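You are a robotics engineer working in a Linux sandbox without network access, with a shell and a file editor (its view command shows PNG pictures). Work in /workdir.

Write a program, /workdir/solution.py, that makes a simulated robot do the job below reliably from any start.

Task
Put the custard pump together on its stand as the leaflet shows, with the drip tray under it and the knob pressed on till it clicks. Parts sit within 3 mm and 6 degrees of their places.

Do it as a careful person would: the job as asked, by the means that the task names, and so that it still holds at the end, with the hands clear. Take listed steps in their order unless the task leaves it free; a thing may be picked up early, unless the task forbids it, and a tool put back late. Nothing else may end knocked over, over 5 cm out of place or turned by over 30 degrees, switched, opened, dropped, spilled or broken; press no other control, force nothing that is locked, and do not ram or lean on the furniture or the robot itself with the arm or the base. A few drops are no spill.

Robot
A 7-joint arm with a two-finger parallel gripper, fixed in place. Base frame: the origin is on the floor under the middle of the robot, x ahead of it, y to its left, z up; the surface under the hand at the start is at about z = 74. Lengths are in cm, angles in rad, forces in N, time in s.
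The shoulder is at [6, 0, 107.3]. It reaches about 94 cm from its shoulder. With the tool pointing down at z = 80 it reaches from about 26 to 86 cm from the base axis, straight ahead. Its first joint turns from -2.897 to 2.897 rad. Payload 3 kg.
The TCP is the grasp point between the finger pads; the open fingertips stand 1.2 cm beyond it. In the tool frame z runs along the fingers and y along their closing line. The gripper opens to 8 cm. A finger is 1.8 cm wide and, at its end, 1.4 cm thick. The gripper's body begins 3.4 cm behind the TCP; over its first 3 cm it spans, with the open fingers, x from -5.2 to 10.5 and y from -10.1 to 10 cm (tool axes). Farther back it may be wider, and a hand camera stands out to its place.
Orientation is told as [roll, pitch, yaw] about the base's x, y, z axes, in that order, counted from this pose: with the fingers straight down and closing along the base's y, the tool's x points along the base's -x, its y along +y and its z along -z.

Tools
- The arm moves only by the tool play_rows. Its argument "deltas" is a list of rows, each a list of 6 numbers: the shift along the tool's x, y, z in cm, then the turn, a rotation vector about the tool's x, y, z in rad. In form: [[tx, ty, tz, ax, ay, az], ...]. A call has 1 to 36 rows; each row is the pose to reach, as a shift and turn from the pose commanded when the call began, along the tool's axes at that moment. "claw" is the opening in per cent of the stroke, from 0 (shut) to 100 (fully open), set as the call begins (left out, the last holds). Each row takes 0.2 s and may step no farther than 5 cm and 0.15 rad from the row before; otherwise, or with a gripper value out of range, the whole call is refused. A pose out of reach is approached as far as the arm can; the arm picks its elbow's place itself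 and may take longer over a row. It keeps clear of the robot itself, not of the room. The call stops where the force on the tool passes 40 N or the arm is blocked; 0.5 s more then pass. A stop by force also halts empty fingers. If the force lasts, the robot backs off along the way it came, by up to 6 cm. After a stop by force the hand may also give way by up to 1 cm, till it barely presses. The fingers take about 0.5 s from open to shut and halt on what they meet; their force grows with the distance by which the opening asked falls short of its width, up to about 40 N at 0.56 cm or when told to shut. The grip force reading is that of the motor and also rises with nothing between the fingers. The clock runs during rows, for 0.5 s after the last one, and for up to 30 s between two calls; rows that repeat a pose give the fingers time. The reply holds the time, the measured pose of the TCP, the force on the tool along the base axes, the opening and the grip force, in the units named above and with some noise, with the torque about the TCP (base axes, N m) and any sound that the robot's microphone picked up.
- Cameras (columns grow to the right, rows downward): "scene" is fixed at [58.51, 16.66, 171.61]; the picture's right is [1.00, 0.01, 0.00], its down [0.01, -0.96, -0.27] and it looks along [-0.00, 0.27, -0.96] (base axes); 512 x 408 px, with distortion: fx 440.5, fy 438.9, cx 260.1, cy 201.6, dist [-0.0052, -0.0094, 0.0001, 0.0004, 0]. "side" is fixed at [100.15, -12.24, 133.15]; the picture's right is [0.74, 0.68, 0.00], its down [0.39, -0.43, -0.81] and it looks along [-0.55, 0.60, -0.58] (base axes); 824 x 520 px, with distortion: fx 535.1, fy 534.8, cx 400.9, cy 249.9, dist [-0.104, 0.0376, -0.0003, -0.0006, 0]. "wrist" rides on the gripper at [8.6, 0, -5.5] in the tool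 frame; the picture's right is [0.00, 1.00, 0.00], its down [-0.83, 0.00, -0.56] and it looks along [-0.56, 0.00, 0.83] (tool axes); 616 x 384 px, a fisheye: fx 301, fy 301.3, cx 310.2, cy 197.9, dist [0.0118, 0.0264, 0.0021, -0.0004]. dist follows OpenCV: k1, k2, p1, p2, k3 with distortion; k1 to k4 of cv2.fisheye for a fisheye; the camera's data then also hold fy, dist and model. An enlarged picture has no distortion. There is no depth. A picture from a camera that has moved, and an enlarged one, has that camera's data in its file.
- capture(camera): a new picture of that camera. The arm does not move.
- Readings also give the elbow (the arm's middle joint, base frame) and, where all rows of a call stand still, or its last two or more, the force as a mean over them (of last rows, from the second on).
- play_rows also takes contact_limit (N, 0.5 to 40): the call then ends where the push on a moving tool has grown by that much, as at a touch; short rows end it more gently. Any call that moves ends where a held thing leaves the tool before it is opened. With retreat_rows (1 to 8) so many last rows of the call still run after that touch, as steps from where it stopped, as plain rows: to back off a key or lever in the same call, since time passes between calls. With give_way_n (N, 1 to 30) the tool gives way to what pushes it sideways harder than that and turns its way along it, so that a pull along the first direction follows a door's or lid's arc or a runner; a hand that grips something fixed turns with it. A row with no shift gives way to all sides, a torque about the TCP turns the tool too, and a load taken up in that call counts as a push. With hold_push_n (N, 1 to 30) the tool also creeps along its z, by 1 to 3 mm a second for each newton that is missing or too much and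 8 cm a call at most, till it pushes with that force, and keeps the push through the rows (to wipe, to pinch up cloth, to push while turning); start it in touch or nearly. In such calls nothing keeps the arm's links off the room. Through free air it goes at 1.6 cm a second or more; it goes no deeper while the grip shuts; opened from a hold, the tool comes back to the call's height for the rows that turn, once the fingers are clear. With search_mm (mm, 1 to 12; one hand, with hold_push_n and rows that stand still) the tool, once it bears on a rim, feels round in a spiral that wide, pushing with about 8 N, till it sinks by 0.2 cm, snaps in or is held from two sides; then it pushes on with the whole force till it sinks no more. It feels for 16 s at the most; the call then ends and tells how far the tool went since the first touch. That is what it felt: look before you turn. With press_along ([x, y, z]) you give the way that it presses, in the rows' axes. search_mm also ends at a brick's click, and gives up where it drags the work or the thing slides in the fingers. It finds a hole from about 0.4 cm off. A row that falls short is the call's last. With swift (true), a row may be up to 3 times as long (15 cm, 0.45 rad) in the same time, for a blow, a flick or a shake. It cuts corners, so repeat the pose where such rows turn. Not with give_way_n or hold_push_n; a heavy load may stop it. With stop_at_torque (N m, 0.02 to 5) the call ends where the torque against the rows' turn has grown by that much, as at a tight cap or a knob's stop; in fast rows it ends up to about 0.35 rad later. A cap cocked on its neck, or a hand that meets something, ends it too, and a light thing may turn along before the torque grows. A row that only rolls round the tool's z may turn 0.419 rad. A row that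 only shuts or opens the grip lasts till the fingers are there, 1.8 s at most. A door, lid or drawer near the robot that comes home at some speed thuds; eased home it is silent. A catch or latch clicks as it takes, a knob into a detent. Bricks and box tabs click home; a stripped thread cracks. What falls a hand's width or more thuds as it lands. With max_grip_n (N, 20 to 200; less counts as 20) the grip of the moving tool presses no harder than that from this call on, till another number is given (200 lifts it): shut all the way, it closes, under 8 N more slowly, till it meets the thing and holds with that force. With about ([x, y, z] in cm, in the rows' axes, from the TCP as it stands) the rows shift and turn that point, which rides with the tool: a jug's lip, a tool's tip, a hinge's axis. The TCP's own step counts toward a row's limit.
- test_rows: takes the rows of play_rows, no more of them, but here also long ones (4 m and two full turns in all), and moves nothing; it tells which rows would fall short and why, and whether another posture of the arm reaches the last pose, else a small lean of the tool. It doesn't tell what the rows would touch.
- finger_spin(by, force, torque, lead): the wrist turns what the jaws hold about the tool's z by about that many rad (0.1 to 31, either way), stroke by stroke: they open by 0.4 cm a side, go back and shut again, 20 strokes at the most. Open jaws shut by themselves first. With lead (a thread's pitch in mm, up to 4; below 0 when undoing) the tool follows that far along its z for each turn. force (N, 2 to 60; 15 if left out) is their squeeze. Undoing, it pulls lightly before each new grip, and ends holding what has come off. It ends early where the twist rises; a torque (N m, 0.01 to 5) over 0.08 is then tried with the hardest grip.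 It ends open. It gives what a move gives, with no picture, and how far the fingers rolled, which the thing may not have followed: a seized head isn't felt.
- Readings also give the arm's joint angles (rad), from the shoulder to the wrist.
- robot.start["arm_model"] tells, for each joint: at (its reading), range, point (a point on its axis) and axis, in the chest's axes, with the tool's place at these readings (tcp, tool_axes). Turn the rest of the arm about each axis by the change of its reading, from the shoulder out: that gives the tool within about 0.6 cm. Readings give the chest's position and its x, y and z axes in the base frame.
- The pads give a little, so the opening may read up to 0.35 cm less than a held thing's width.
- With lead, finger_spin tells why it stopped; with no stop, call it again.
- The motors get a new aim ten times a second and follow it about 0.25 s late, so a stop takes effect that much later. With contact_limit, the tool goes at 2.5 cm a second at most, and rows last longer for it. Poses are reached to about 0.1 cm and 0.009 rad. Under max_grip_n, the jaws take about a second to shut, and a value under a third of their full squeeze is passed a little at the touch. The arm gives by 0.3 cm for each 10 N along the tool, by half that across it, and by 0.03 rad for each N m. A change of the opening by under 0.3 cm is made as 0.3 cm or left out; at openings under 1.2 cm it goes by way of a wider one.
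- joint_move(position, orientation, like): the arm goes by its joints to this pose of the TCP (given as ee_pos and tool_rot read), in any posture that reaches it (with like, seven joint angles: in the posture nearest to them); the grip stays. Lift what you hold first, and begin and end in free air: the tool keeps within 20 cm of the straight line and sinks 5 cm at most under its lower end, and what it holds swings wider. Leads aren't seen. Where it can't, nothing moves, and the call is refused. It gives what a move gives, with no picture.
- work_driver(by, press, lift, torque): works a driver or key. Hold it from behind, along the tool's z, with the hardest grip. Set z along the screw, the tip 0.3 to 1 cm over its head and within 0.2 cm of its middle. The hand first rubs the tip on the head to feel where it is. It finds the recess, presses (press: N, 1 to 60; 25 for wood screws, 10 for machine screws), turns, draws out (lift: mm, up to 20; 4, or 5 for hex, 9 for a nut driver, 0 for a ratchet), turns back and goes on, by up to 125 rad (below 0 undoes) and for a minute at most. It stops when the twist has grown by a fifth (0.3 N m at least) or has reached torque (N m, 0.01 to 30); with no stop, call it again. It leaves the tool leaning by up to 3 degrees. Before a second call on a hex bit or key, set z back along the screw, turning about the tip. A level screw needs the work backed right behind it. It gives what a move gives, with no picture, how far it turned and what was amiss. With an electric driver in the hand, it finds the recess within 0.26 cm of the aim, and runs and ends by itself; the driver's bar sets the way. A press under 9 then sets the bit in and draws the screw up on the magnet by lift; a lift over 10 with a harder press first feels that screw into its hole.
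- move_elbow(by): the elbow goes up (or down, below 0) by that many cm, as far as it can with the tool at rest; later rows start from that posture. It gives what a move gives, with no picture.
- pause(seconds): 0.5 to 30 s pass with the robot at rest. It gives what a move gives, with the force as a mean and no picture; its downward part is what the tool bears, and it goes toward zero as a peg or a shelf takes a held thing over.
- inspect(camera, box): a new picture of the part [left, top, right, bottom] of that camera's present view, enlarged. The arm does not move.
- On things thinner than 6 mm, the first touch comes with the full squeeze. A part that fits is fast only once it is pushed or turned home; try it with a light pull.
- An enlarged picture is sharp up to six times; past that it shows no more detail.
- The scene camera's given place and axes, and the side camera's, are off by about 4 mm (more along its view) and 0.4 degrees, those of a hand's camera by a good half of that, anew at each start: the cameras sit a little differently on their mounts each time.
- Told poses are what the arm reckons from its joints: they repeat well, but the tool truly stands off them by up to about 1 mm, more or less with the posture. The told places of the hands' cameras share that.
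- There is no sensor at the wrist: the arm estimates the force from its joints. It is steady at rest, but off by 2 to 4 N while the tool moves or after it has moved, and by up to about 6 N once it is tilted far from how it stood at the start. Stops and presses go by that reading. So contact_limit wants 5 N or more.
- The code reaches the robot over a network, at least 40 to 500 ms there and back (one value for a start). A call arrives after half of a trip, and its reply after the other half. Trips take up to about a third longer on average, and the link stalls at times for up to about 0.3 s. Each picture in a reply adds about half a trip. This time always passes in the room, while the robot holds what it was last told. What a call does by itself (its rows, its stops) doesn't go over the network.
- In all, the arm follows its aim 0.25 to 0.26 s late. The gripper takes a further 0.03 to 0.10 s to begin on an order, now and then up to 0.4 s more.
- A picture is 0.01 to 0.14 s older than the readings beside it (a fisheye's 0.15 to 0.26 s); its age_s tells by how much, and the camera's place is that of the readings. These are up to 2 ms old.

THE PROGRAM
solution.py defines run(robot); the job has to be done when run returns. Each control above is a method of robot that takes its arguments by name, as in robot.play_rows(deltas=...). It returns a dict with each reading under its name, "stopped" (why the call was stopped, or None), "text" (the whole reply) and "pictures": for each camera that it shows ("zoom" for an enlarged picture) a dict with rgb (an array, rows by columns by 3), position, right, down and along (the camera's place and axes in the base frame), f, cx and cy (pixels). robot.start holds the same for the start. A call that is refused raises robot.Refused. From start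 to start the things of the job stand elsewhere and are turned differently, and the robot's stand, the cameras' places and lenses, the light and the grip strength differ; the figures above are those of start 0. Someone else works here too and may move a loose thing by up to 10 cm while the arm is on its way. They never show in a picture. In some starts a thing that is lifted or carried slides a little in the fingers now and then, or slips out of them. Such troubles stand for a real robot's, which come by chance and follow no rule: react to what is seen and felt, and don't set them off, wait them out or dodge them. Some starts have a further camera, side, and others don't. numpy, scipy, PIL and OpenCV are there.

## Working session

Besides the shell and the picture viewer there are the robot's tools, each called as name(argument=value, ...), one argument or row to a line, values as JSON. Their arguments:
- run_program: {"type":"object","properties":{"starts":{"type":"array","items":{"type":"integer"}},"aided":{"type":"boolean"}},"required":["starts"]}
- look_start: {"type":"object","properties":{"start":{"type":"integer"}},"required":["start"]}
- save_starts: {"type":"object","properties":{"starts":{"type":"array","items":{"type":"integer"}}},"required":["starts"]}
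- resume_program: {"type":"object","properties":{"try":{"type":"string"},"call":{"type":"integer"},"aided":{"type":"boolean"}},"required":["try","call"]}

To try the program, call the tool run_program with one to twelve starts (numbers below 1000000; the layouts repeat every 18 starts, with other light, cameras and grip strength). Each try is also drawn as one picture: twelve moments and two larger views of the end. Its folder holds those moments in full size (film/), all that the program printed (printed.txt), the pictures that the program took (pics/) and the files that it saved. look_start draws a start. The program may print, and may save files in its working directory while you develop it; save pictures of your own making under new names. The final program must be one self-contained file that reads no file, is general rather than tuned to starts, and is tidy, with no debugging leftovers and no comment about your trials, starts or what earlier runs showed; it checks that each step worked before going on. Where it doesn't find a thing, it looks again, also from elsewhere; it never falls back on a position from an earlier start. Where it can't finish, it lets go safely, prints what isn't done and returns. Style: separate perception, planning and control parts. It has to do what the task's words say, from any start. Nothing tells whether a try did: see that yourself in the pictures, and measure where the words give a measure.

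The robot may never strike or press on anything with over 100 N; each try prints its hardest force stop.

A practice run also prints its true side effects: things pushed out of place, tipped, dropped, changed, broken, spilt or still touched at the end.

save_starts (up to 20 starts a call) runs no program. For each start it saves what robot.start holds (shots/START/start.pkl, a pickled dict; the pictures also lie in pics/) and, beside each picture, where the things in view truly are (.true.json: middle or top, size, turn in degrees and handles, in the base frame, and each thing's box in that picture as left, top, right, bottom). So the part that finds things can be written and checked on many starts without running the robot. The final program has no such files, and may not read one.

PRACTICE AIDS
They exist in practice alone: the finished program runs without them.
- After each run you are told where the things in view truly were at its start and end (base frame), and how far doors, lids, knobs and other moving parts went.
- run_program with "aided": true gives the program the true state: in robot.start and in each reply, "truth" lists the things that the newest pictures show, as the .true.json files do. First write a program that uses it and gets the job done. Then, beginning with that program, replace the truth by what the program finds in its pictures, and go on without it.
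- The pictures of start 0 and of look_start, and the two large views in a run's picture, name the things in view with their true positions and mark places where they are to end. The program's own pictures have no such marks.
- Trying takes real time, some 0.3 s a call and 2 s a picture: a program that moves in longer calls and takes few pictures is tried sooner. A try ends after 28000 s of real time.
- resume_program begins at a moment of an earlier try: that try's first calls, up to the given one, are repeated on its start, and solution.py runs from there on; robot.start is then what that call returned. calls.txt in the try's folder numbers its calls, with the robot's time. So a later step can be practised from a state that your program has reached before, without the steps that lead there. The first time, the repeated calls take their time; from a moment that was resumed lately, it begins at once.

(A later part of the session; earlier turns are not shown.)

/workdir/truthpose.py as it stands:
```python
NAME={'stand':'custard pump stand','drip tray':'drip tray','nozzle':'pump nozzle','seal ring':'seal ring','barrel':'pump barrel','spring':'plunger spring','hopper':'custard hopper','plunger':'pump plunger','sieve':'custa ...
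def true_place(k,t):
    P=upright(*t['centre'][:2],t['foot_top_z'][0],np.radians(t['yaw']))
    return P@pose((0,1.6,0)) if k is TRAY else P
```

```bash
cd /workdir; cat src/c_robot.py src/g_table.py src/i_scout.py
```

```text
# ======================================================================================
# The robot's body
# ======================================================================================

SHOULDER = np.array([6.0, 0.0, 107.3])
UPPER_ARM, FOREARM, WRIST_OFFSET, TOOL_LENGTH = 32.66, 39.28, 8.8, 20.7
UPPER_KINK, FORE_KINK = 0.255, 0.212
TWIST_MIDDLE, TWIST_SPAN = -0.785, 2.78
FINGERTIP, PAD_PIVOT, FINGER_HALF_WIDTH, STROKE = 1.2, 0.7, 0.9, 8.0


def twist_within_range(angle):
    return wrap(angle - TWIST_MIDDLE) + TWIST_MIDDLE


class Posture:
    """Where the arm's joints are, with the elbow up, for an array of tool poses."""

    def __init__(self, tools):
        self.axis = tools[:, :3, 2]
        self.neck = tools[:, :3, 3] - TOOL_LENGTH * self.axis
        self.forearm = outward = unit((self.neck - SHOULDER) * [1, 1, 0])
        for _ in range(8):
            square = np.cross(UP, outward)
            hinge = np.cross(self.axis, self.forearm)
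            hinge = hinge * np.sign(dot(hinge, -square)) - 0.03 * square
            self.hinge = unit(hinge - dot(hinge, self.axis) * self.axis)
            ahead = np.cross(self.hinge, self.axis)
            self.wrist = self.neck - WRIST_OFFSET * ahead
            outward = unit((self.wrist - SHOULDER) * [1, 1, 0])
            span = np.linalg.norm(self.wrist - SHOULDER, axis=1, keepdims=True)
            pitch = np.arcsin((self.wrist - SHOULDER)[:, 2:] / span)
            rise, dip = (np.arccos(np.clip((near ** 2 + span ** 2 - far ** 2) / (2 * near * span), -1, 1))
                         for near, far in ((UPPER_ARM, FOREARM), (FOREARM, UPPER_ARM)))
            self.elbow = SHOULDER + UPPER_ARM * (np.cos(pitch + rise) * outward + np.sin(pitch + rise) * UP)
            self.forearm = np.cos(pitch - dip - FORE_KINK) * outward + np.sin(pitch - dip - FORE_KINK) * UP
        self.spare = UPPER_ARM + FOREARM - span[:, 0]
        self.joints = np.hstack([
            np.arctan2(outward[:, 1:2], outward[:, :1]), np.pi / 2 - pitch - rise - UPPER_KINK, 0 * span,
            rise + dip + UPPER_KINK + FORE_KINK,
            np.arctan2(dot(np.cross(-square, self.hinge), self.forearm), dot(-square, self.hinge)),
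            np.arctan2(dot(self.forearm, ahead), dot(self.forearm, self.axis)),
            twist_within_range(np.arctan2(dot(np.cross(-ahead, tools[:, :3, 0]), self.axis),
                                          dot(-ahead, tools[:, :3, 0])))])

    def balls(self):
        """Centres and radii of balls that cover the arm from the shoulder to the hand."""
        left, back, square = -self.hinge, -self.forearm, unit(np.cross(UP, self.wrist - SHOULDER))
        spots = [(self.wrist + aside * left, 5.3) for aside in (-3.3, 0, 4, 7.8)]
        spots += [(self.neck + along * self.axis, 5.0) for along in (-3.4, 0, 3, 6)]
        spots += [((self.neck + self.wrist) / 2, 5.3)]
        spots += [(self.wrist + along * back + aside * left, radius) for along, aside, radius in
                  ((4, 8.5, 4.5), (8, 8, 4.5), (12, 7, 4.5), (16, 5, 5),
                   (20, 2, 6), (24, 0, 6.2), (29, 0, 6.5), (34, 0, 7))]
        spots += [(self.elbow + aside * square, 6.0) for aside in (-5.5, 0, 5.5)]
        spots += [(SHOULDER + share * (self.elbow - SHOULDER), 8.5) for share in np.linspace(0, 0.8, 5)]
        return np.stack([np.c_[centres, np.full(len(centres), radius)] for centres, radius in spots], axis=1)


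def packed(x, y, z, radius, spacing):
    """Balls of one radius that fill a box, as rows of centre and radius."""
    axes = [np.linspace(low + radius, high - radius, int(np.ceil((high - low - 2 * radius) / spacing)) + 1)
            for low, high in (x, y, z)]
    return np.array([(*centre, radius) for centre in itertools.product(*axes)])


def finger_boxes(opening):
    boxes = (((-0.9, 0.9), (0.0, 1.4), (-0.8, 1.2)),
             ((-1.05, 1.05), (0.8, 2.2), (-2.0, -0.8)),
             ((-1.05, 1.05), (1.6, 2.8), (-3.4, -2.0)))
    return [(x, sorted(side * (opening / 2 + beyond) for beyond in y), z) for x, y, z in boxes for side in (-1, 1)]


def finger_screens(opening, tool):
    """The fingers as things that hide what is behind them, a little enlarged."""
    return [(Slab(*((low - 0.1, high + 0.1) for low, high in box)), tool) for box in finger_boxes(opening)]


@cache
def hand_balls(opening):
    """Balls that cover the hand, in the tool's axes, grown by the gap that each must keep."""
    fingers = np.vstack([packed(*box, 0.1, 0.75) for box in finger_boxes(opening)])
    body = np.vstack([packed((-2.1, 2.1), (-10.3, 10.3), (-5.4, -3.4), 1.0, 1.2),
                      packed((-3.2, 3.2), (-10.3, 10.3), (-10.5, -4.8), 1.6, 1.7),
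                      packed((-5.2, -2.5), (-1.7, 1.7), (-8.5, -4.5), 0.7, 1.2),
                      packed((7.4, 10.9), (-1.5, 1.5), (-8.0, -4.3), 0.9, 1.2),
                      packed((3.0, 9.0), (-1.2, 1.2), (-11.0, -6.5), 1.2, 1.5)])
    return np.vstack([fingers + [0, 0, 0, 0.1], body + [0, 0, 0, 0.5]])


def placed(balls, tools):
    """Balls that ride with the tool, for each of the tool poses."""
    centres = balls[:, :3] @ tools[:, :3, :3].transpose(0, 2, 1) + tools[:, None, :3, 3]
    return np.concatenate([centres, np.broadcast_to(balls[:, 3:], centres.shape[:2] + (1,))], axis=2)


def tool_rotation(yaw, tilt=0.0):
    """The tool pointing down, turned by yaw; a positive tilt lowers the side that bears the camera."""
    return turn(UP * yaw) @ turn([0, -tilt, 0]) @ DOWNWARD


# ======================================================================================
# What is known of the table
# ======================================================================================

@dataclass
class Load:
    """A part in the hand, with its pose in the tool's axes and how the hand camera last saw it there.

    `vacated` holds the spot that it was taken from, if it can be put back there.
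    """

    kind: Kind
    hold: Hold
    place: np.ndarray
    vacated: tuple = ()
    seen: Match = None
    lost: bool = False

    def shape(self):
        """The part's shape; a soft one is squashed between the pads."""
        if not self.hold.squeeze_to:
            return self.kind.shape
        squash = np.diag([1, self.hold.squeeze_to / 2 / self.kind.shape.radius, 1, 1])
        spin = pose(rotation=self.place[:3, :3])
        return Built((self.kind.shape, spin.T @ squash @ spin))

    def balls(self):
        points = carry(self.place, skeleton(self.kind.shape))
        return np.c_[points, np.full(len(points), 0.05)]


@dataclass
class Table:
    """The table's height, each thing's place, the parts fitted so far and what else stands there.

    `ground` is the outline round all that has stood there, and so lies within the table's top.
    `maybe` holds solids that need not be there, but that the arm keeps clear of.
    """

    level: float
    places: dict
    fitted: list
    others: list
    ground: np.ndarray = None
    maybe: tuple = ()

    def solids(self, without=()):
        return [(kind.shape, place) for kind, place in self.places.items() if kind not in without] + self.others

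    def obstacles(self):
        return [*self.solids(), *self.maybe]

    def centre(self):
        return self.places[STAND][:3, 3]

    def loose(self):
        return [kind for kind in STEPS if kind in self.places and kind not in self.fitted]

    def next_part(self):
        return STEPS[len(self.fitted)]

    def on_pump(self, kind):
        offset = (self.places[kind] - self.seat(kind))[:3, 3]
        return np.hypot(*offset[:2]) < (8 if kind is TRAY else 3) and offset[2] > -1

    def underneath(self, kind):
        """The point that a part rests on, below its anchor."""
        place = self.places[kind]
        height = place[2, 3] if is_upright(place) else lowest(kind.shape, place)
        return np.r_[carry(place, kind.rest.anchor * UP)[:2], max(height, self.level)]

    def base_of(self, kind):
        """The kind that a part is put on or in."""
        return next(other for other in (STAND, *STEPS) if other.name == kind.seat.onto)

    def seat(self, kind):
        """The part's place in the finished pump: on its base and, within their play, toward the stand's hole."""
        stand, base = self.places[STAND], self.base_of(kind)
        if kind is TRAY:
            return stand @ pose((HOLE[0], HOLE[1], kind.seat.height))
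        hole = carry(stand, HOLE)[:2]
        middle = self.places[base][:2, 3] if base in self.fitted else hole
        return upright(*(middle + np.clip(hole - middle, -0.05, 0.05)), stand[2, 3] + kind.seat.height)

    def mouth(self, kind):
        """The point at which a part meets the one that it goes on."""
        base = self.base_of(kind)
        place = self.places[base] @ pose(HOLE * [1, 1, 0] * (base is STAND))
        height = self.seat(kind)[2, 3] + kind.seat.travel
        return carry(place, UP * (height - place[2, 3]) / place[2, 2])

    def hints(self, kind):
        """Leads to a missing part, as (likeness, point): where it last was, and the pump if that was near."""
        if kind not in self.places:
            return []
        point, seat = self.underneath(kind), self.seat(kind)[:3, 3]
        rises = (0, kind.seat.travel) if np.hypot(*(point - seat)[:2]) < 7 else ()
        return [(0.3 + self.on_pump(kind), point)] + [(0.5, seat + rise * UP) for rise in rises]

    def at_step(self, kind):
        """The table as it will be when this part's turn has come."""
        earlier = list(STEPS[:STEPS.index(kind)])
        seats = {part: self.seat(part) for part in earlier if part not in self.fitted}
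        return replace(self, places=self.places | seats, fitted=earlier)

    def with_place(self, kind, place):
        return replace(self, places=self.places | {kind: place})

    def without(self, kind):
        return replace(self, places={other: place for other, place in self.places.items() if other is not kind})

    def doubting(self, kind):
        """The table on which a part may or may not be at its place, and the next one anywhere on its way in."""
        due = self.next_part()
        maybe = [(due.shape, shifted(self.seat(due), rise * UP)) for rise in (0, due.seat.travel + 1)]
        if kind in self.places:
            maybe.append((kind.shape, self.places[kind]))
        return replace(self.without(kind), maybe=maybe)

    def note_ground(self):
        corners = np.vstack([carry(place, skeleton(shape)) for shape, place in self.solids()])
        feet = np.float32(corners[corners[:, 2] < self.level + 2.6, :2])
        self.ground = cv2.convexHull(feet if self.ground is None else np.vstack([feet, self.ground]))[:, 0]

    def may_hold(self, point):
        """Whether a part could have rolled to a point: near the other things, and not behind the leaflet."""
        across, behind, _ = carry(inverse(self.others[0][1]), point)
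        near = self.ground is None or cv2.pointPolygonTest(self.ground, point[:2].tolist(), True) > -14
        return near and (behind < 2 or abs(across) > LEAFLET_SIZE[0] / 2)

    def shift(self, shift):
        self.level += shift[2]
        self.places = {kind: shifted(place, shift) for kind, place in self.places.items()}
        self.others = [(shape, shifted(place, shift)) for shape, place in self.others]

    def move_stand(self, place):
        """The parts on the stand go along with it."""
        motion = place @ inverse(self.places[STAND])
        for kind in (STAND, *self.fitted, *filter(self.on_pump, self.loose())):
            self.places[kind] = motion @ self.places[kind]


# ======================================================================================
# Perception: keeping the record of the table true
# ======================================================================================

class Search:
    """Leads to a missing part as (likeness, point), the points looked at so far and the best fit there."""

    def __init__(self, hints):
        self.hints, self.leads, self.tried, self.best = hints, list(hints), [], Match(None, 0.0)

    def add(self, leads):
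        """Takes up the best of some leads; they count for less the farther they are from where the part was."""
        def weighed(likeness, point):
            away = min((np.linalg.norm(point - hint) for _, hint in self.hints), default=0.0)
            return likeness / (1 + (away / 18) ** 2), point

        self.leads += sorted((weighed(*lead) for lead in leads), key=lambda lead: -lead[0])[:3]

    def next_point(self):
        fresh = [lead for lead in self.leads if all(np.linalg.norm(lead[1] - point) > 2.0 for point in self.tried)]
        if not fresh:
            return None
        self.tried.append(max(fresh, key=lambda lead: lead[0])[1])
        return self.tried[-1]


class Scout:
    """Takes the arm where the cameras can see, and writes what they show into the table's record."""

    def __init__(self, robot, arm):
        self.arm, self.eyes = arm, Eyes(robot, arm)
        self.table = Table(TABLE_LEVEL, {}, [], [])
        self.examined, self.missed, self.regrips = set(), {}, Counter()
        self.calibrated = False

    def solids(self, without):
        """What may hide a thing from the hand camera."""
        load = self.arm.load
        held = [] if load is None or load.kind is without else [(load.kind.shape, self.arm.tool @ load.place)]
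        return self.table.solids([without]) + held

    def find_stand(self):
        """Finds the stand and the leaflet behind it, if need be after turning the arm aside."""
        azimuth, radius, height, *rest = to_polar(self.arm.aim)
        for aside in (0, -0.5, 0.5):
            if aside:
                self.arm.swing([from_polar([azimuth + aside, min(radius, 38), max(height, TABLE_LEVEL + 32), *rest])])
            for camera in self.eyes.fixed:
                lens = self.eyes.lens(camera)
                middle = lens.eye + lens.camera[:3, 2] * (TABLE_LEVEL - lens.eye[2]) / lens.camera[2, 2]
                place = self.eyes.find(camera, self.eyes.overview(camera, middle, 55, []), STAND)
                if place is not None:
                    leaflet = self.eyes.overview(camera, place[:3, 3], 48, []).find_leaflet(place[:3, 3])
                    self.table.places[STAND] = place
                    self.table.others.append((LEAFLET, leaflet.place))
                    return
        raise Impasse("the stand is not to be seen")

    def viewpoints(self):
        """Brings the arm to one place after another, and names the cameras to look with from each."""
        for tool in parking_poses(self.table, self.eyes.lens("scene").eye):
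            self.arm.travel(self.table, tool)
            yield self.eyes.fixed
        for tool in lookouts(self.table):
            self.arm.travel(self.table, tool)
            yield ["wrist"]

    def survey(self, doubtful=None):
        """Finds the loose parts. A doubtful one, or one that stands nowhere, is looked at closely."""
        table = self.table
        self.examined.discard(doubtful)
        found = {kind for kind in table.places if kind is STAND or kind in table.fitted
                 or kind in self.examined or kind in STEPS and kind is not doubtful and table.on_pump(kind)}
        searches = {kind: Search(table.hints(kind)) for kind in STEPS if kind not in found}
        for count, cameras in enumerate(self.viewpoints()):
            if self.arm.opening < STROKE:
                self.arm.set_opening(STROKE)
            if count == 0:
                self.follow_stand()
            for camera in cameras:
                if any(kind not in found for kind in STEPS):
                    self.look_over(camera, found, searches, doubtful)
            for kind, search in searches.items():
                if kind not in found and (count or kind is doubtful) and self.follow_leads(kind, search):
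                    self.note_examined(kind, search, found)
            if all(kind in found for kind in STEPS):
                break
        for kind, search in searches.items():
            if kind not in found and search.best.score > 0.75 * clear_score(kind):
                self.note_examined(kind, search, found)
            elif kind not in found and kind is not table.next_part() and kind in table.places and table.on_pump(kind):
                raise Impasse(f"the {kind.name} was on the pump and cannot be made out")
        table.places = {kind: place for kind, place in table.places.items() if kind in found}
        table.note_ground()

    def note_examined(self, kind, search, found):
        self.table.places[kind] = search.best.place
        self.examined.add(kind)
        found.add(kind)

    def follow_stand(self):
        """Notes where the stand is now, if it has been moved."""
        before = self.table.places[STAND]
        place = self.eyes.find("scene", self.eyes.overview("scene", before[:3, 3], 30, []), STAND, before)
        if place is not None and gap(place, before)[1] < np.pi / 2:
            self.table.move_stand(place)

    def look_over(self, camera, found, searches, doubtful):
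        """Adds what stands in one camera's picture to the things found, and leads to the searches."""
        table = self.table
        solids = [(kind.shape, place) for kind, place in table.places.items() if kind in found and kind is not RING]
        overview = self.eyes.overview(camera, table.centre(), 46, solids + table.others)
        for kind in FINDING_ORDER:
            if kind is HOLDER and len(table.others) == 1:
                self.note_tartlets(overview)
            if kind in found:
                continue
            pocketed = kind is PLUNGER and HOLDER in found
            place = self.eyes.find_in_holder(camera, table.places[HOLDER]) if pocketed else None
            if place is not None:
                table.places[HOLDER] = place @ pose(-POCKET)
            else:
                place = self.eyes.find(camera, overview, kind, table.places.get(kind))
            if place is not None and kind is doubtful:
                searches[kind].leads.append((1.0, place[:3, 3]))
            elif place is not None:
                table.places[kind] = place
                found.add(kind)
                if kind is not RING:
                    overview.cover(kind.shape, place)
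        earlier = self.eyes.lens(camera) if camera in self.eyes.fixed else None
        for kind, search in searches.items():
            if kind not in found:
                search.add([lead for lead in overview.strays(kind, Built(*solids), earlier) if table.may_hold(lead[1])])

    def note_tartlets(self, overview):
        for match in overview.find(TARTLET, 6):
            if match.score > TARTLET.look.least:
                self.table.others += [(TARTLET.shape, match.place), (UNDER_TARTLET, match.place)]
                overview.cover(TARTLET.shape, match.place)

    def follow_leads(self, kind, search):
        """Examines the two best leads; True once a fit leaves no doubt, or little while other leads came to nothing."""
        for _ in range(2):
            if (point := search.next_point()) is not None:
                search.best = best_of([search.best, self.examine(kind, point)])
            if search.best.score > clear_score(kind) * max(1.05 - 0.08 * len(search.tried), 0.75):
                return True
        return False

    def examine(self, kind, point):
        """Looks from two sides for a part that may rest in any way near a point."""
        table, views = self.table.doubting(kind), []
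        reach = np.linalg.norm(skeleton(kind.shape) - kind.rest.anchor * UP, axis=1).max() + 3
        for tool in viewing_poses(table, kind, point, self.arm.opening, self.eyes.hand_lens):
            self.arm.travel(table, tool)
            views.append(self.eyes.zoom("wrist", [point + UP], reach, table.solids()))
        return measure_fallen(views, kind, point, table.level) if views else Match(None, 0.0)

    def calibrate(self):
        """Finds the hand camera's mount from views of a big round part from several sides."""
        table = self.table
        plans = {kind: calibration_poses(table, kind) for kind in (LID, SIEVE) if kind in table.places}
        if not plans:
            raise Trouble("neither the lid nor the sieve is to be seen")
        kind = min(plans, key=lambda kind: sum(min(choice.cost, 20) for choice in plans[kind]))
        views, places = [], [table.places[kind]]
        for choice in plans[kind]:
            if choice.tools is not None:
                self.arm.travel(table, choice.tools[0])
                views.append(self.eyes.close("wrist", kind.shape, places[-1], 1.8, self.solids(kind)))
                match = locate(views[-1], kind.shape, places[-1:], 1.8, np.array([1, 1, 0.3, 0, 0, 0]))
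                if match.score < 0.2:
                    raise Trouble(f"the {kind.name} is not where it was")
                places.append(match.place)
        self.eyes.mounts["wrist"], place, disagreement = calibrate(views, kind.shape, places[1:], table.level)
        if disagreement > 0.25:
            self.eyes.mounts["wrist"] = np.eye(4)
            raise Trouble(f"the views of the {kind.name} do not agree")
        shift = (place - table.places[kind])[:3, 3]
        self.eyes.realign("scene", shift)
        table.shift(shift)
        self.calibrated = True

    def fit_resting(self, kind, span):
        place = self.table.places[kind]
        view = self.eyes.close("wrist", kind.shape, place, span + 0.4, self.solids(kind))
        return measure_resting(view, kind, place, span)

    def look_at(self, kind):
        """Measures a loose part from where the hand is."""
        match = self.fit_resting(kind, 1.2)
        if match.score < clear_score(kind) * (0.5 if kind in self.examined else 1):
            raise Trouble(f"the {kind.name} is not as it was")
        self.table.places[kind] = match.place

    def check_neighbours(self, measured):
        """Makes sure that nothing has been moved round a thing just measured. No place is doubted twice."""
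        view = self.eyes.whole("wrist")
        for kind, place in self.table.without(measured).places.items():
            if kind in self.table.fitted or (kind in self.missed and same_place(kind, place, self.missed[kind])):
                continue
            view.screens = Built(*self.solids(kind), *finger_screens(self.arm.width, self.arm.tool))
            if is_gone(view, kind, place):
                self.missed[kind] = place
                self.examined.discard(kind)
                raise Trouble(f"the {kind.name} is not where it was")

    def measure_base(self, kind):
        """Measures what a part goes on. If that is not in its place, it no longer counts as fitted."""
        table, base = self.table, self.table.base_of(kind)
        if base is PLUNGER:
            view = self.eyes.zoom("wrist", [table.mouth(kind), table.mouth(kind) - 4 * UP], 2.0, self.solids(base))
            match = measure_rod(view, table.places[base])
        else:
            match = self.fit_resting(base, 1.2 if base is STAND else 0.6)
        if match.score < 0.15:
            if base in table.fitted:
                del table.fitted[table.fitted.index(base):]
            raise Trouble(f"the {base.name} is not where it was")
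        if base is STAND:
            table.move_stand(match.place)
        else:
            table.places[base] = match.place

    def check_load(self):
        """Makes sure that the part is in the hand, and notes where if it has slid.

        The black knob need not show its edges: in the hand's shadow only the fingers' opening tells of it.
        """
        load, tool = self.arm.load, self.arm.tool
        view = self.eyes.close("wrist", load.kind.shape, tool @ load.place, 1.5)
        load.lost = load.hold.squeeze_to > 0 and not ring_is_near(view, tool @ load.place)
        if not self.arm.holding():
            raise Trouble(f"the {load.kind.name} has slipped out of the fingers")
        match = measure_held(view, load, tool)
        seen = Match(inverse(tool) @ match.place, match.score)
        least = (0.12 if load.seen is None else 0.45 * load.seen.score) / (1 + self.regrips[load.kind])
        if seen.score < least and load.kind is not KNOB:
            self.regrips[load.kind] += 1
            raise Trouble(f"the {load.kind.name} is not in the fingers as it should be")
        if load.seen is None:
            load.seen = seen
        elif np.any(np.greater(gap(load.seen.place, seen.place), (0.15, 0.025))):
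            load.place, load.seen = seen.place @ inverse(load.seen.place) @ load.place, seen

    def seated(self, kind):
        """Looks whether a part is home, and if so notes it there."""
        table, seat = self.table, self.table.seat(kind)
        if kind is SPRING:
            barrel = table.places[BARREL]
            home = spring_is_in(self.eyes.close("wrist", BARREL.shape, barrel, 1.0), barrel)
        else:
            match = measure_seated(self.eyes.close("wrist", kind.shape, seat, 1.5, self.solids(kind)), kind, seat)
            home = (match.score > (0.2 if kind in (SIEVE, LID) else 0.28) and gap(match.place, seat)[0] < 0.3
                    and lean(match.place) < (0.16 if kind is PLUNGER else 0.06))
            seat = match.place if kind is PLUNGER else seat
        if home:
            table.places[kind] = seat
        return home
```

```bash
cd /workdir; cat exp_chord.py explib.py mkexp.sh debug_tail.py S L; ls runs | tail -30
```

```text
def _run(robot):
    job = Job(robot); table = job.table; arm = job.arm
    job.scout.find_stand(); job.scout.survey(); job.scout.calibrate()
    for kind, R, half, grip in ((SIEVE, 4.86, 3.88, 200), (SIEVE, 4.86, 3.7, 200), (SIEVE, 4.86, 3.88, 20), (LID, 5.41, 3.88, 200)):
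        x = np.sqrt(R * R - half * half) + 0.9
        try:
            def opts(): return [approach(spot @ pose((s * x, 0, 1.4), tool_rotation(0)), UP) for spot in spun(table.places[kind], 24) for s in (1, -1)]
            tools = planned(easiest(table.without(kind), opts(), 8.0), 'no way'); before = table.places[kind]
            arm.set_opening(8); arm.travel(table, tools[0]); table.places[kind] = job.scout.fit_resting(kind, 3.0).place
            above, g = pose((table.places[kind] - before)[:3, 3]) @ tools[[0, -1]]
            arm.move([blend(above, g, 0.5)], 1.5); short = arm.feel(shifted(g, arm.lag()))
            arm.play([arm.aim], claw=0, max_grip_n=grip); w = [arm.width]
            arm.play([arm.aim] * 5); w.append(arm.width)
            arm.follow([shifted(arm.aim, 1.5 * UP)], 0.5); w.append(arm.width)
            arm.play([arm.aim] * 25); w.append(arm.width)
            job.scout.eyes.close('wrist', kind.shape, table.places[kind], 2); t = TRUTH[NAME[kind.name]]
            print('RESULT', kind.name, half, grip, 'short %.2f' % short, w, t['centre'], t['tilt'], t['foot_top_z'])
            arm.follow([shifted(arm.aim, -1.4 * UP)], 0.5); arm.set_opening(8); arm.rise(7)
            table.places[kind] = upright(*t['centre'][:2], table.level)
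        except Trouble as e: print('RESULT', e)
import numpy as np, time, pickle, cv2
from scipy.spatial.transform import Rotation as Rot
R0=np.diag([-1.,1,-1])
def ori(yaw,tilt=0.):
    return Rot.from_euler('z',yaw,degrees=True).as_matrix()@Rot.from_euler('y',-tilt,degrees=True).as_matrix()@R0
LOG=[]
class Arm:
    def __init__(s,robot):
        s.r=robot; s.last=robot.start; s.cams=dict(robot.start['pictures'])
        s.p=np.array(s.last['ee_pos']); s.R=Rot.from_euler('xyz',s.last['tool_rot']).as_matrix()@R0
    def go(s,p,R=None,step=3.,**kw):
        p=np.array(p,float); R=s.R if R is None else R
        d=s.R.T@(p-s.p); w=Rot.from_matrix(s.R.T@R).as_rotvec()
        n=int(max(1,np.ceil(np.linalg.norm(d)/step),np.ceil(np.linalg.norm(w)/0.12)))
        rows=[list(np.r_[d,w]*k/n) for k in range(1,n+1)]
        rows+=[rows[-1]]*kw.pop('wait',0)
        s.last=s.r.play_rows(deltas=rows,**kw); l=s.last; s.p=np.array(l['ee_pos']); s.R=Rot.from_euler('xyz',l['tool_rot']).as_matrix()@R0
        print('go',np.round(p,2),'->',l['ee_pos'],np.round(np.array(l['tool_rot'])-Rot.from_matrix(R@R0.T).as_euler('xyz'),3),l['stopped'],'F',l['wrist_force'],'w',l['gripper_width'],l['grasp_force'],'q',l['joint angles'][:3])
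        
        return s.last
    def hold(s,n=3,**kw):
        l=s.last=s.r.play_rows(deltas=[[0]*6]*n,**kw); print('hold',kw,l['ee_pos'],l['stopped'],'F',l['wrist_force'],'w',l['gripper_width'],l['grasp_force']); return l
    def upd(s,l):
        s.last=l; s.p=np.array(l['ee_pos']); s.R=Rot.from_euler('xyz',l['tool_rot']).as_matrix()@R0
    def jm(s,p,R):
        az=np.arctan2(p[1],p[0]-6); e=Rot.from_matrix(R@R0.T).as_euler('xyz')
        l=s.r.joint_move(position=[float(x) for x in p],orientation=list(e),like=[az,.3,0,1.8,0,1.0,float((az-e[2]+.8+np.pi)%(2*np.pi)-np.pi-.8)]); s.upd(l); print('jm',p,l['ee_pos'],l['stopped'],l['joint angles'],l['clock'])
    def elbow(s,by=30):
        q=s.last['joint angles']; e=s.last['elbow']; l=s.r.move_elbow(by=by); s.upd(l); print('elbow',q,e,'->',l['joint angles'],l['elbow'],l['ee_pos'],l['stopped'],l['clock'],l['text'][-150:])
    def zoom(s,cam,P,half,tag):
        c=s.cams[cam]; P=np.array(P,float)
        if cam=='wrist':
            Rc=np.array([[0,1,0],[-.826,0,-.563],[-.563,0,.826]]); q=Rc@(s.R.T@(P-s.p)-[8.64,-.03,-5.4])
            th=np.arctan2(np.hypot(q[0],q[1]),q[2]); rd=th*(1+.0118*th**2+.0264*th**4); u=q[:2]/np.hypot(*q[:2])*rd*301+[310.2,197.9]; W,H=616,384
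        else:
            q=np.array([c['right'],c['down'],c['along']])@(P-c['position']); x=q[:2]/q[2]; r2=x@x
            u=x*(1+c['dist'][0]*r2+c['dist'][1]*r2*r2)*c['f']+[c['cx'],c['cy']]; H,W=c['rgb'].shape[:2]
        h=half*c['f']/np.linalg.norm(q)
        box=[max(0,u[0]-h),max(0,u[1]-h),min(W,u[0]+h),min(H,u[1]+h)]
        r=s.r.inspect(camera=cam,box=[int(b) for b in box]); z=r['pictures']['zoom']
        LOG.append(dict(tag=tag,pic=z,ee=s.last['ee_pos'],rot=s.last['tool_rot'],box=box,truth=r.get('truth'),w=s.last['gripper_width']))
        cv2.imwrite('z_%s.png'%tag,z['rgb'][:,:,::-1]); print('zoom',tag,np.round(box),r['text'][:40],z['f'],z['cx'],z['cy'])
        return r
    def save(s): pickle.dump(LOG,open('log.pkl','wb'))
#!/bin/bash
cd /workdir; cat src/*.py truthpose.py debug_tail.py > solution.py; cat >> solution.py <<F

$(cat $1)
F
python3 -c "import ast;ast.parse(open('solution.py').read())"


# ---------------- development only ----------------
import pickle, time, traceback, sys, os
np.set_printoptions(precision=2, suppress=True, linewidth=200)
_LOG = open('log.txt', 'w'); _print = print
def print(*a, **k):
    _print(*a, file=_LOG, flush=True)
    if a and isinstance(a[0], str) and a[0].startswith(('Stopping', 'Not done', 'The pump')): _print(*a)
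TRUTH = {}
DATA = []
class Spy:
    def __init__(self, robot):
        self._r = robot; self.start = robot.start; self.Refused = robot.Refused; self.n = 0; self._t(robot.start)
    def _t(self, reply):
        for t in reply.get('truth') or []: TRUTH[t['name']] = t
    def __getattr__(self, name):
        def call(**kw):
            try: reply = getattr(self._r, name)(**kw)
            except self.Refused as e:
                print('  REFUSED', name, str(e)[:200]); raise
            self.n += 1; self._t(reply)
            if name in ('capture', 'inspect'):
                print('  #%d %s %s' % (self.n, name, kw['camera']))
            else:
                k = {a: (np.round(b, 2).tolist()) for a, b in kw.items() if a not in ('deltas', 'like', 'orientation', 'position')}
                extra = [l for l in reply['text'].split('\n') if l.split(':')[0] not in ('clock','ee_pos','tool_rot','wrist_force','wrist_torque','gripper_width','grasp_force','joint angles','elbow','chest position','chest axes','mean force','stops so far',"joints allow a turn about the tool's z of")]
                print('  #%d %s[%d] %s t%.0f %s F%s w%.2f/%.0f q3=%.2f %s' % (self.n, name[:5], len(kw.get('deltas', [])), k or '', reply['clock'], reply['ee_pos'], reply['wrist_force'], reply['gripper_width'], reply['grasp_force'], reply['joint angles'][2], ' | '.join(extra).replace("the force on the tool changed by as much as was asked; the commanded pose now lies on the row's line, as far along as the tool got", 'CONTACT')))
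            return reply
        return call
def off(kind, place):
    t = TRUTH.get(NAME.get(kind.name))
    if t is None or place is None: return '' if place is None else 'at %s tilt %.1f' % (place[:3, 3], np.degrees(lean(place)))
    c = carry(place, [0, -1.6 * (kind is TRAY), {TRAY: 0.9, STAND: 3.8, HOLDER: 1.15}.get(kind) or kind.shape.height / 2])
    return 'err %s tilt %.1f/%s' % (c - t['centre'], np.degrees(lean(place)), t['tilt']) + (' yaw %.1f' % np.degrees(wrap(heading(place[:, 0]) - np.radians(t['yaw']))) if kind.look.turns > 8 else '')
def overlay(tag, view, shape, place):
    im = view.rgb[:, :, ::-1].copy()
    for u in Tracing(view, shape, place).pixels(place)[::2]:
        cv2.circle(im, tuple(np.int32(np.round(u * 16))), 14, (255, 0, 255), -1, cv2.LINE_AA, 4)
    cv2.putText(im, tag, (5, 22), 0, .7, (0, 255, 0), 2); return im
def shot(tag, view, shape, place):
    cv2.imwrite('fit_%s.jpg' % tag.split(' ')[0], overlay(tag, view, shape, place))
def vrec(view):
    names = {x.shape: x.name for x in (STAND, HOLDER, TARTLET) + STEPS}; names[LEAFLET] = 'leaflet'; names[UNDER_TARTLET] = 'under'
    scr = [(names.get(s) or (s.x, s.y, s.z), p) for s, p in view.screens.members] if view.screens else None
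    return dict(n=view.n, mount=inverse(view.told) @ view.camera, screens=scr)
def rec(fn, views, kind, **k):
    DATA.append(dict(fn=fn, views=[vrec(v) for v in views], kind=kind.name, truth=TRUTH.get(NAME.get(kind.name)), **k))
    pickle.dump(DATA, open('fits.pkl', 'wb'))
_vinit = View.__init__
def _vinit2(self, *a, **k):
    _vinit(self, *a, **k); self.n = SPY.n
View.__init__ = _vinit2
def wrap_fn(name, after):
    f = globals()[name]
    def g(*a, **k):
        global T0
        T0 = time.process_time(); r = f(*a, **k); after(r, *a, **k); return r
    globals()[name] = g
def wrap_m(cls, name):
    f = getattr(cls, name)
    def g(self, *a, **k):
        print('%s %s' % (name.upper(), ' '.join(x.name for x in a if isinstance(x, Kind))), '(after #%d)' % SPY.n)
        return f(self, *a, **k)
    setattr(cls, name, g)
NEIGH = [False]
_gone = is_gone
def is_gone(view, kind, place):
    NEIGH[0] = True
    try: return _gone(view, kind, place)
    finally: NEIGH[0] = False
def _ms(m, view, kind, place, span):
    if NEIGH[0]:
        rec('neigh', [view], kind, place=place, span=span, out=m.place, score=m.score)
        print('     neigh #%d %s %.2f share %.2f scale %.0f moved %.2f cpu %.1f' % (SPY.n, kind.name.split()[-1], m.score, Tracing(view, kind.shape, place).share, view.scale(middle_of(kind.shape, place)), gap(m.place, place)[0], time.process_time() - T0))
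        if m.score < 0.5 * clear_score(kind): shot('%03d_neigh_%s %.2f' % (SPY.n, kind.name.split()[-1], m.score), view, kind.shape, m.place)
        return
    rec('resting', [view], kind, place=place, span=span, out=m.place, score=m.score)
    print('   resting %s %.2f moved %s %s' % (kind.name, m.score, (m.place - place)[:3, 3], off(kind, m.place)))
    shot('%03d_%s %.2f' % (SPY.n, kind.name.split()[-1], m.score), view, kind.shape, m.place)
def _mf(m, views, kind, point, level):
    dt = time.process_time() - T0
    rec('fallen', views, kind, point=point, level=level, out=m.place, score=m.score)
    print('   fallen %s %.2f lead %s %s cpu %.0f' % (kind.name, m.score, point.round(1), off(kind, m.place), dt))
    for v in views: shot('%03d_fallen_%s %.2f' % (v.n, kind.name.split()[-1], m.score), v, kind.shape, m.place)
def _mh(m, view, load, tool):
    e = load.seen.score if load.seen else 0; ref = load.seen.place if load.seen else load.place
    rec('held', [view], load.kind, place=load.place, ref=ref, e=e, tool=tool, out=m.place, score=m.score)
    d = inverse(tool) @ m.place
    print('   held %s %.2f/%.2f slid %s turn %s %s' % (load.kind.name, m.score, e, (d - ref)[:3, 3], np.degrees(turn_vector(d @ inverse(ref))), off(load.kind, m.place)), 'nom', off(load.kind, tool @ load.place).split('tilt')[0])
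    shot('%03d_held_%s %.2f' % (SPY.n, load.kind.name.split()[-1], m.score), view, load.shape(), m.place)
def _mse(m, view, kind, seat):
    rec('seated', [view], kind, place=seat, out=m.place, score=m.score)
    print('   seated %s %.2f off seat %s %s' % (kind.name, m.score, (inverse(seat) @ m.place)[:3, 3], off(kind, m.place)))
    shot('%03d_seat_%s %.2f' % (SPY.n, kind.name.split()[-1], m.score), view, kind.shape, m.place)
def _mr(m, view, place):
    rec('rod', [view], PLUNGER, place=place, out=m.place, score=m.score)
    print('   rod %.2f %s' % (m.score, off(PLUNGER, m.place)))
    shot('%03d_rod %.2f' % (SPY.n, m.score), view, PLUNGER.shape, m.place)
wrap_fn('measure_seated', _mse); wrap_fn('measure_resting', _ms); wrap_fn('measure_held', _mh); wrap_fn('measure_fallen', _mf); wrap_fn('measure_rod', _mr)
wrap_fn('colour_shares', lambda r, v, c, *a: print('   shares', c, r))
wrap_fn('calibrate', lambda r, *a: print('   mount', r[0][:3, 3], np.degrees(turn_vector(r[0])), 'place', r[1][:3, 3], 'wobble %.3f' % r[2]))
wrap_fn('preparation', lambda r, *a: print('   preparation', r and (r[0].name, r[1][:3, 3].round(1), round(np.degrees(lean(r[1])))), 'cpu %.1f' % (time.process_time() - T0)))
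for _n in ('pick', 'put_aside', 'fit', 'free_hand', 'tamp', 'withdraw'): wrap_m(Job, _n)
wrap_m(Scout, 'calibrate'); wrap_m(Scout, 'examine')
_settle = Job.settle
def _settle2(self, kind):
    r = _settle(self, kind); t = TRUTH.get(NAME[kind.name])
    print('   HOME', r, kind.name, *((t['centre'], t['foot_top_z'], t['tilt']) if t else ()))
    return r
Job.settle = _settle2
_ofind = Overview.find
def _ofind2(self, kind, *a, **k):
    r = _ofind(self, kind, *a, **k)
    t = TRUTH.get(NAME.get(kind.name))
    print('   find', 'zoom' if self.view.lens is None else 'wide', kind.name, ' '.join('%.2f%s' % (m.score, ('@%.1f' % np.linalg.norm(carry(m.place, [0, -1.6 * (kind is TRAY), 0])[:2] - t['centre'][:2]) if t else '@%s' % m.place[:2, 3].round())) for m in r))
    return r
Overview.find = _ofind2
_strays = Overview.strays
def _strays2(self, kind, *a):
    r = _strays(self, kind, *a); t = TRUTH.get(NAME.get(kind.name))
    print('   strays', kind.name, ' '.join('%.2f@%s' % (l, p[:2].round()) for l, p in r[:3]), 'true', t and (t['centre'], t['tilt']))
    return r
Overview.strays = _strays2
_sv = Scout.survey
def _sv2(self, doubtful=None):
    print('SURVEY %s (after #%d)' % (doubtful and doubtful.name, SPY.n)); _sv(self, doubtful)
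    for k in (STAND,) + FINDING_ORDER:
        if k not in self.table.fitted: print('   placed', k.name, (self.table.places[k][:3, 3].round(1), off(k, self.table.places[k])) if k in self.table.places else 'MISSING')
Scout.survey = _sv2
_run = run
def run(robot):
    global SPY
    SPY = Spy(robot); t0 = time.time()
    try: _run(SPY)
    except Exception: print(traceback.format_exc()); _print(traceback.format_exc().strip().split('\n')[-1])
    print('real time %.0f cpu %.0f' % (time.time() - t0, time.process_time()))
#!/bin/bash
# S run [start]: first events of every start of a run
for d in /workdir/runs/$1_start${2:-*}; do echo "== $(basename $d) $(tail -1 $d/log.txt)"
grep -a "^Looking\|^Stopping\|^While\|MISSING\|^PUT_ASIDE\|HOME False\|^TAMP\|Error\|REFUSED\|passed its limit" $d/log.txt | sed 's/; the commanded pose.*//; s/ q3=[-0-9.]*//; s/ F\[[^]]*\]//; s/stops so far[^|]*//' | uniq | head -${N:-8} | cut -c1-${W:-120}; done
#!/bin/bash
# L run start [from-pattern]: short log
f=$(ls -d /workdir/runs/$1_start$2)/log.txt
grep -v "inspect\|capture\|^  #.*joint\[\|find wide\|find zoom\|placed\|^  File\|^    [ ~^a-z]" $f | cut -c1-${W:-150}
036_start67
036_start68
036_start69
036_start70
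036_start71
037_start72
037_start73
037_start74
037_start75
037_start76
037_start77
037_start78
037_start79
037_start80
037_start81
037_start82
037_start83
038_start73
038_start74
038_start77
038_start82
039_start82
040_start3
040_start44
040_start60
040_start74
040_start77
040_start9
041_start5
041_start83
```

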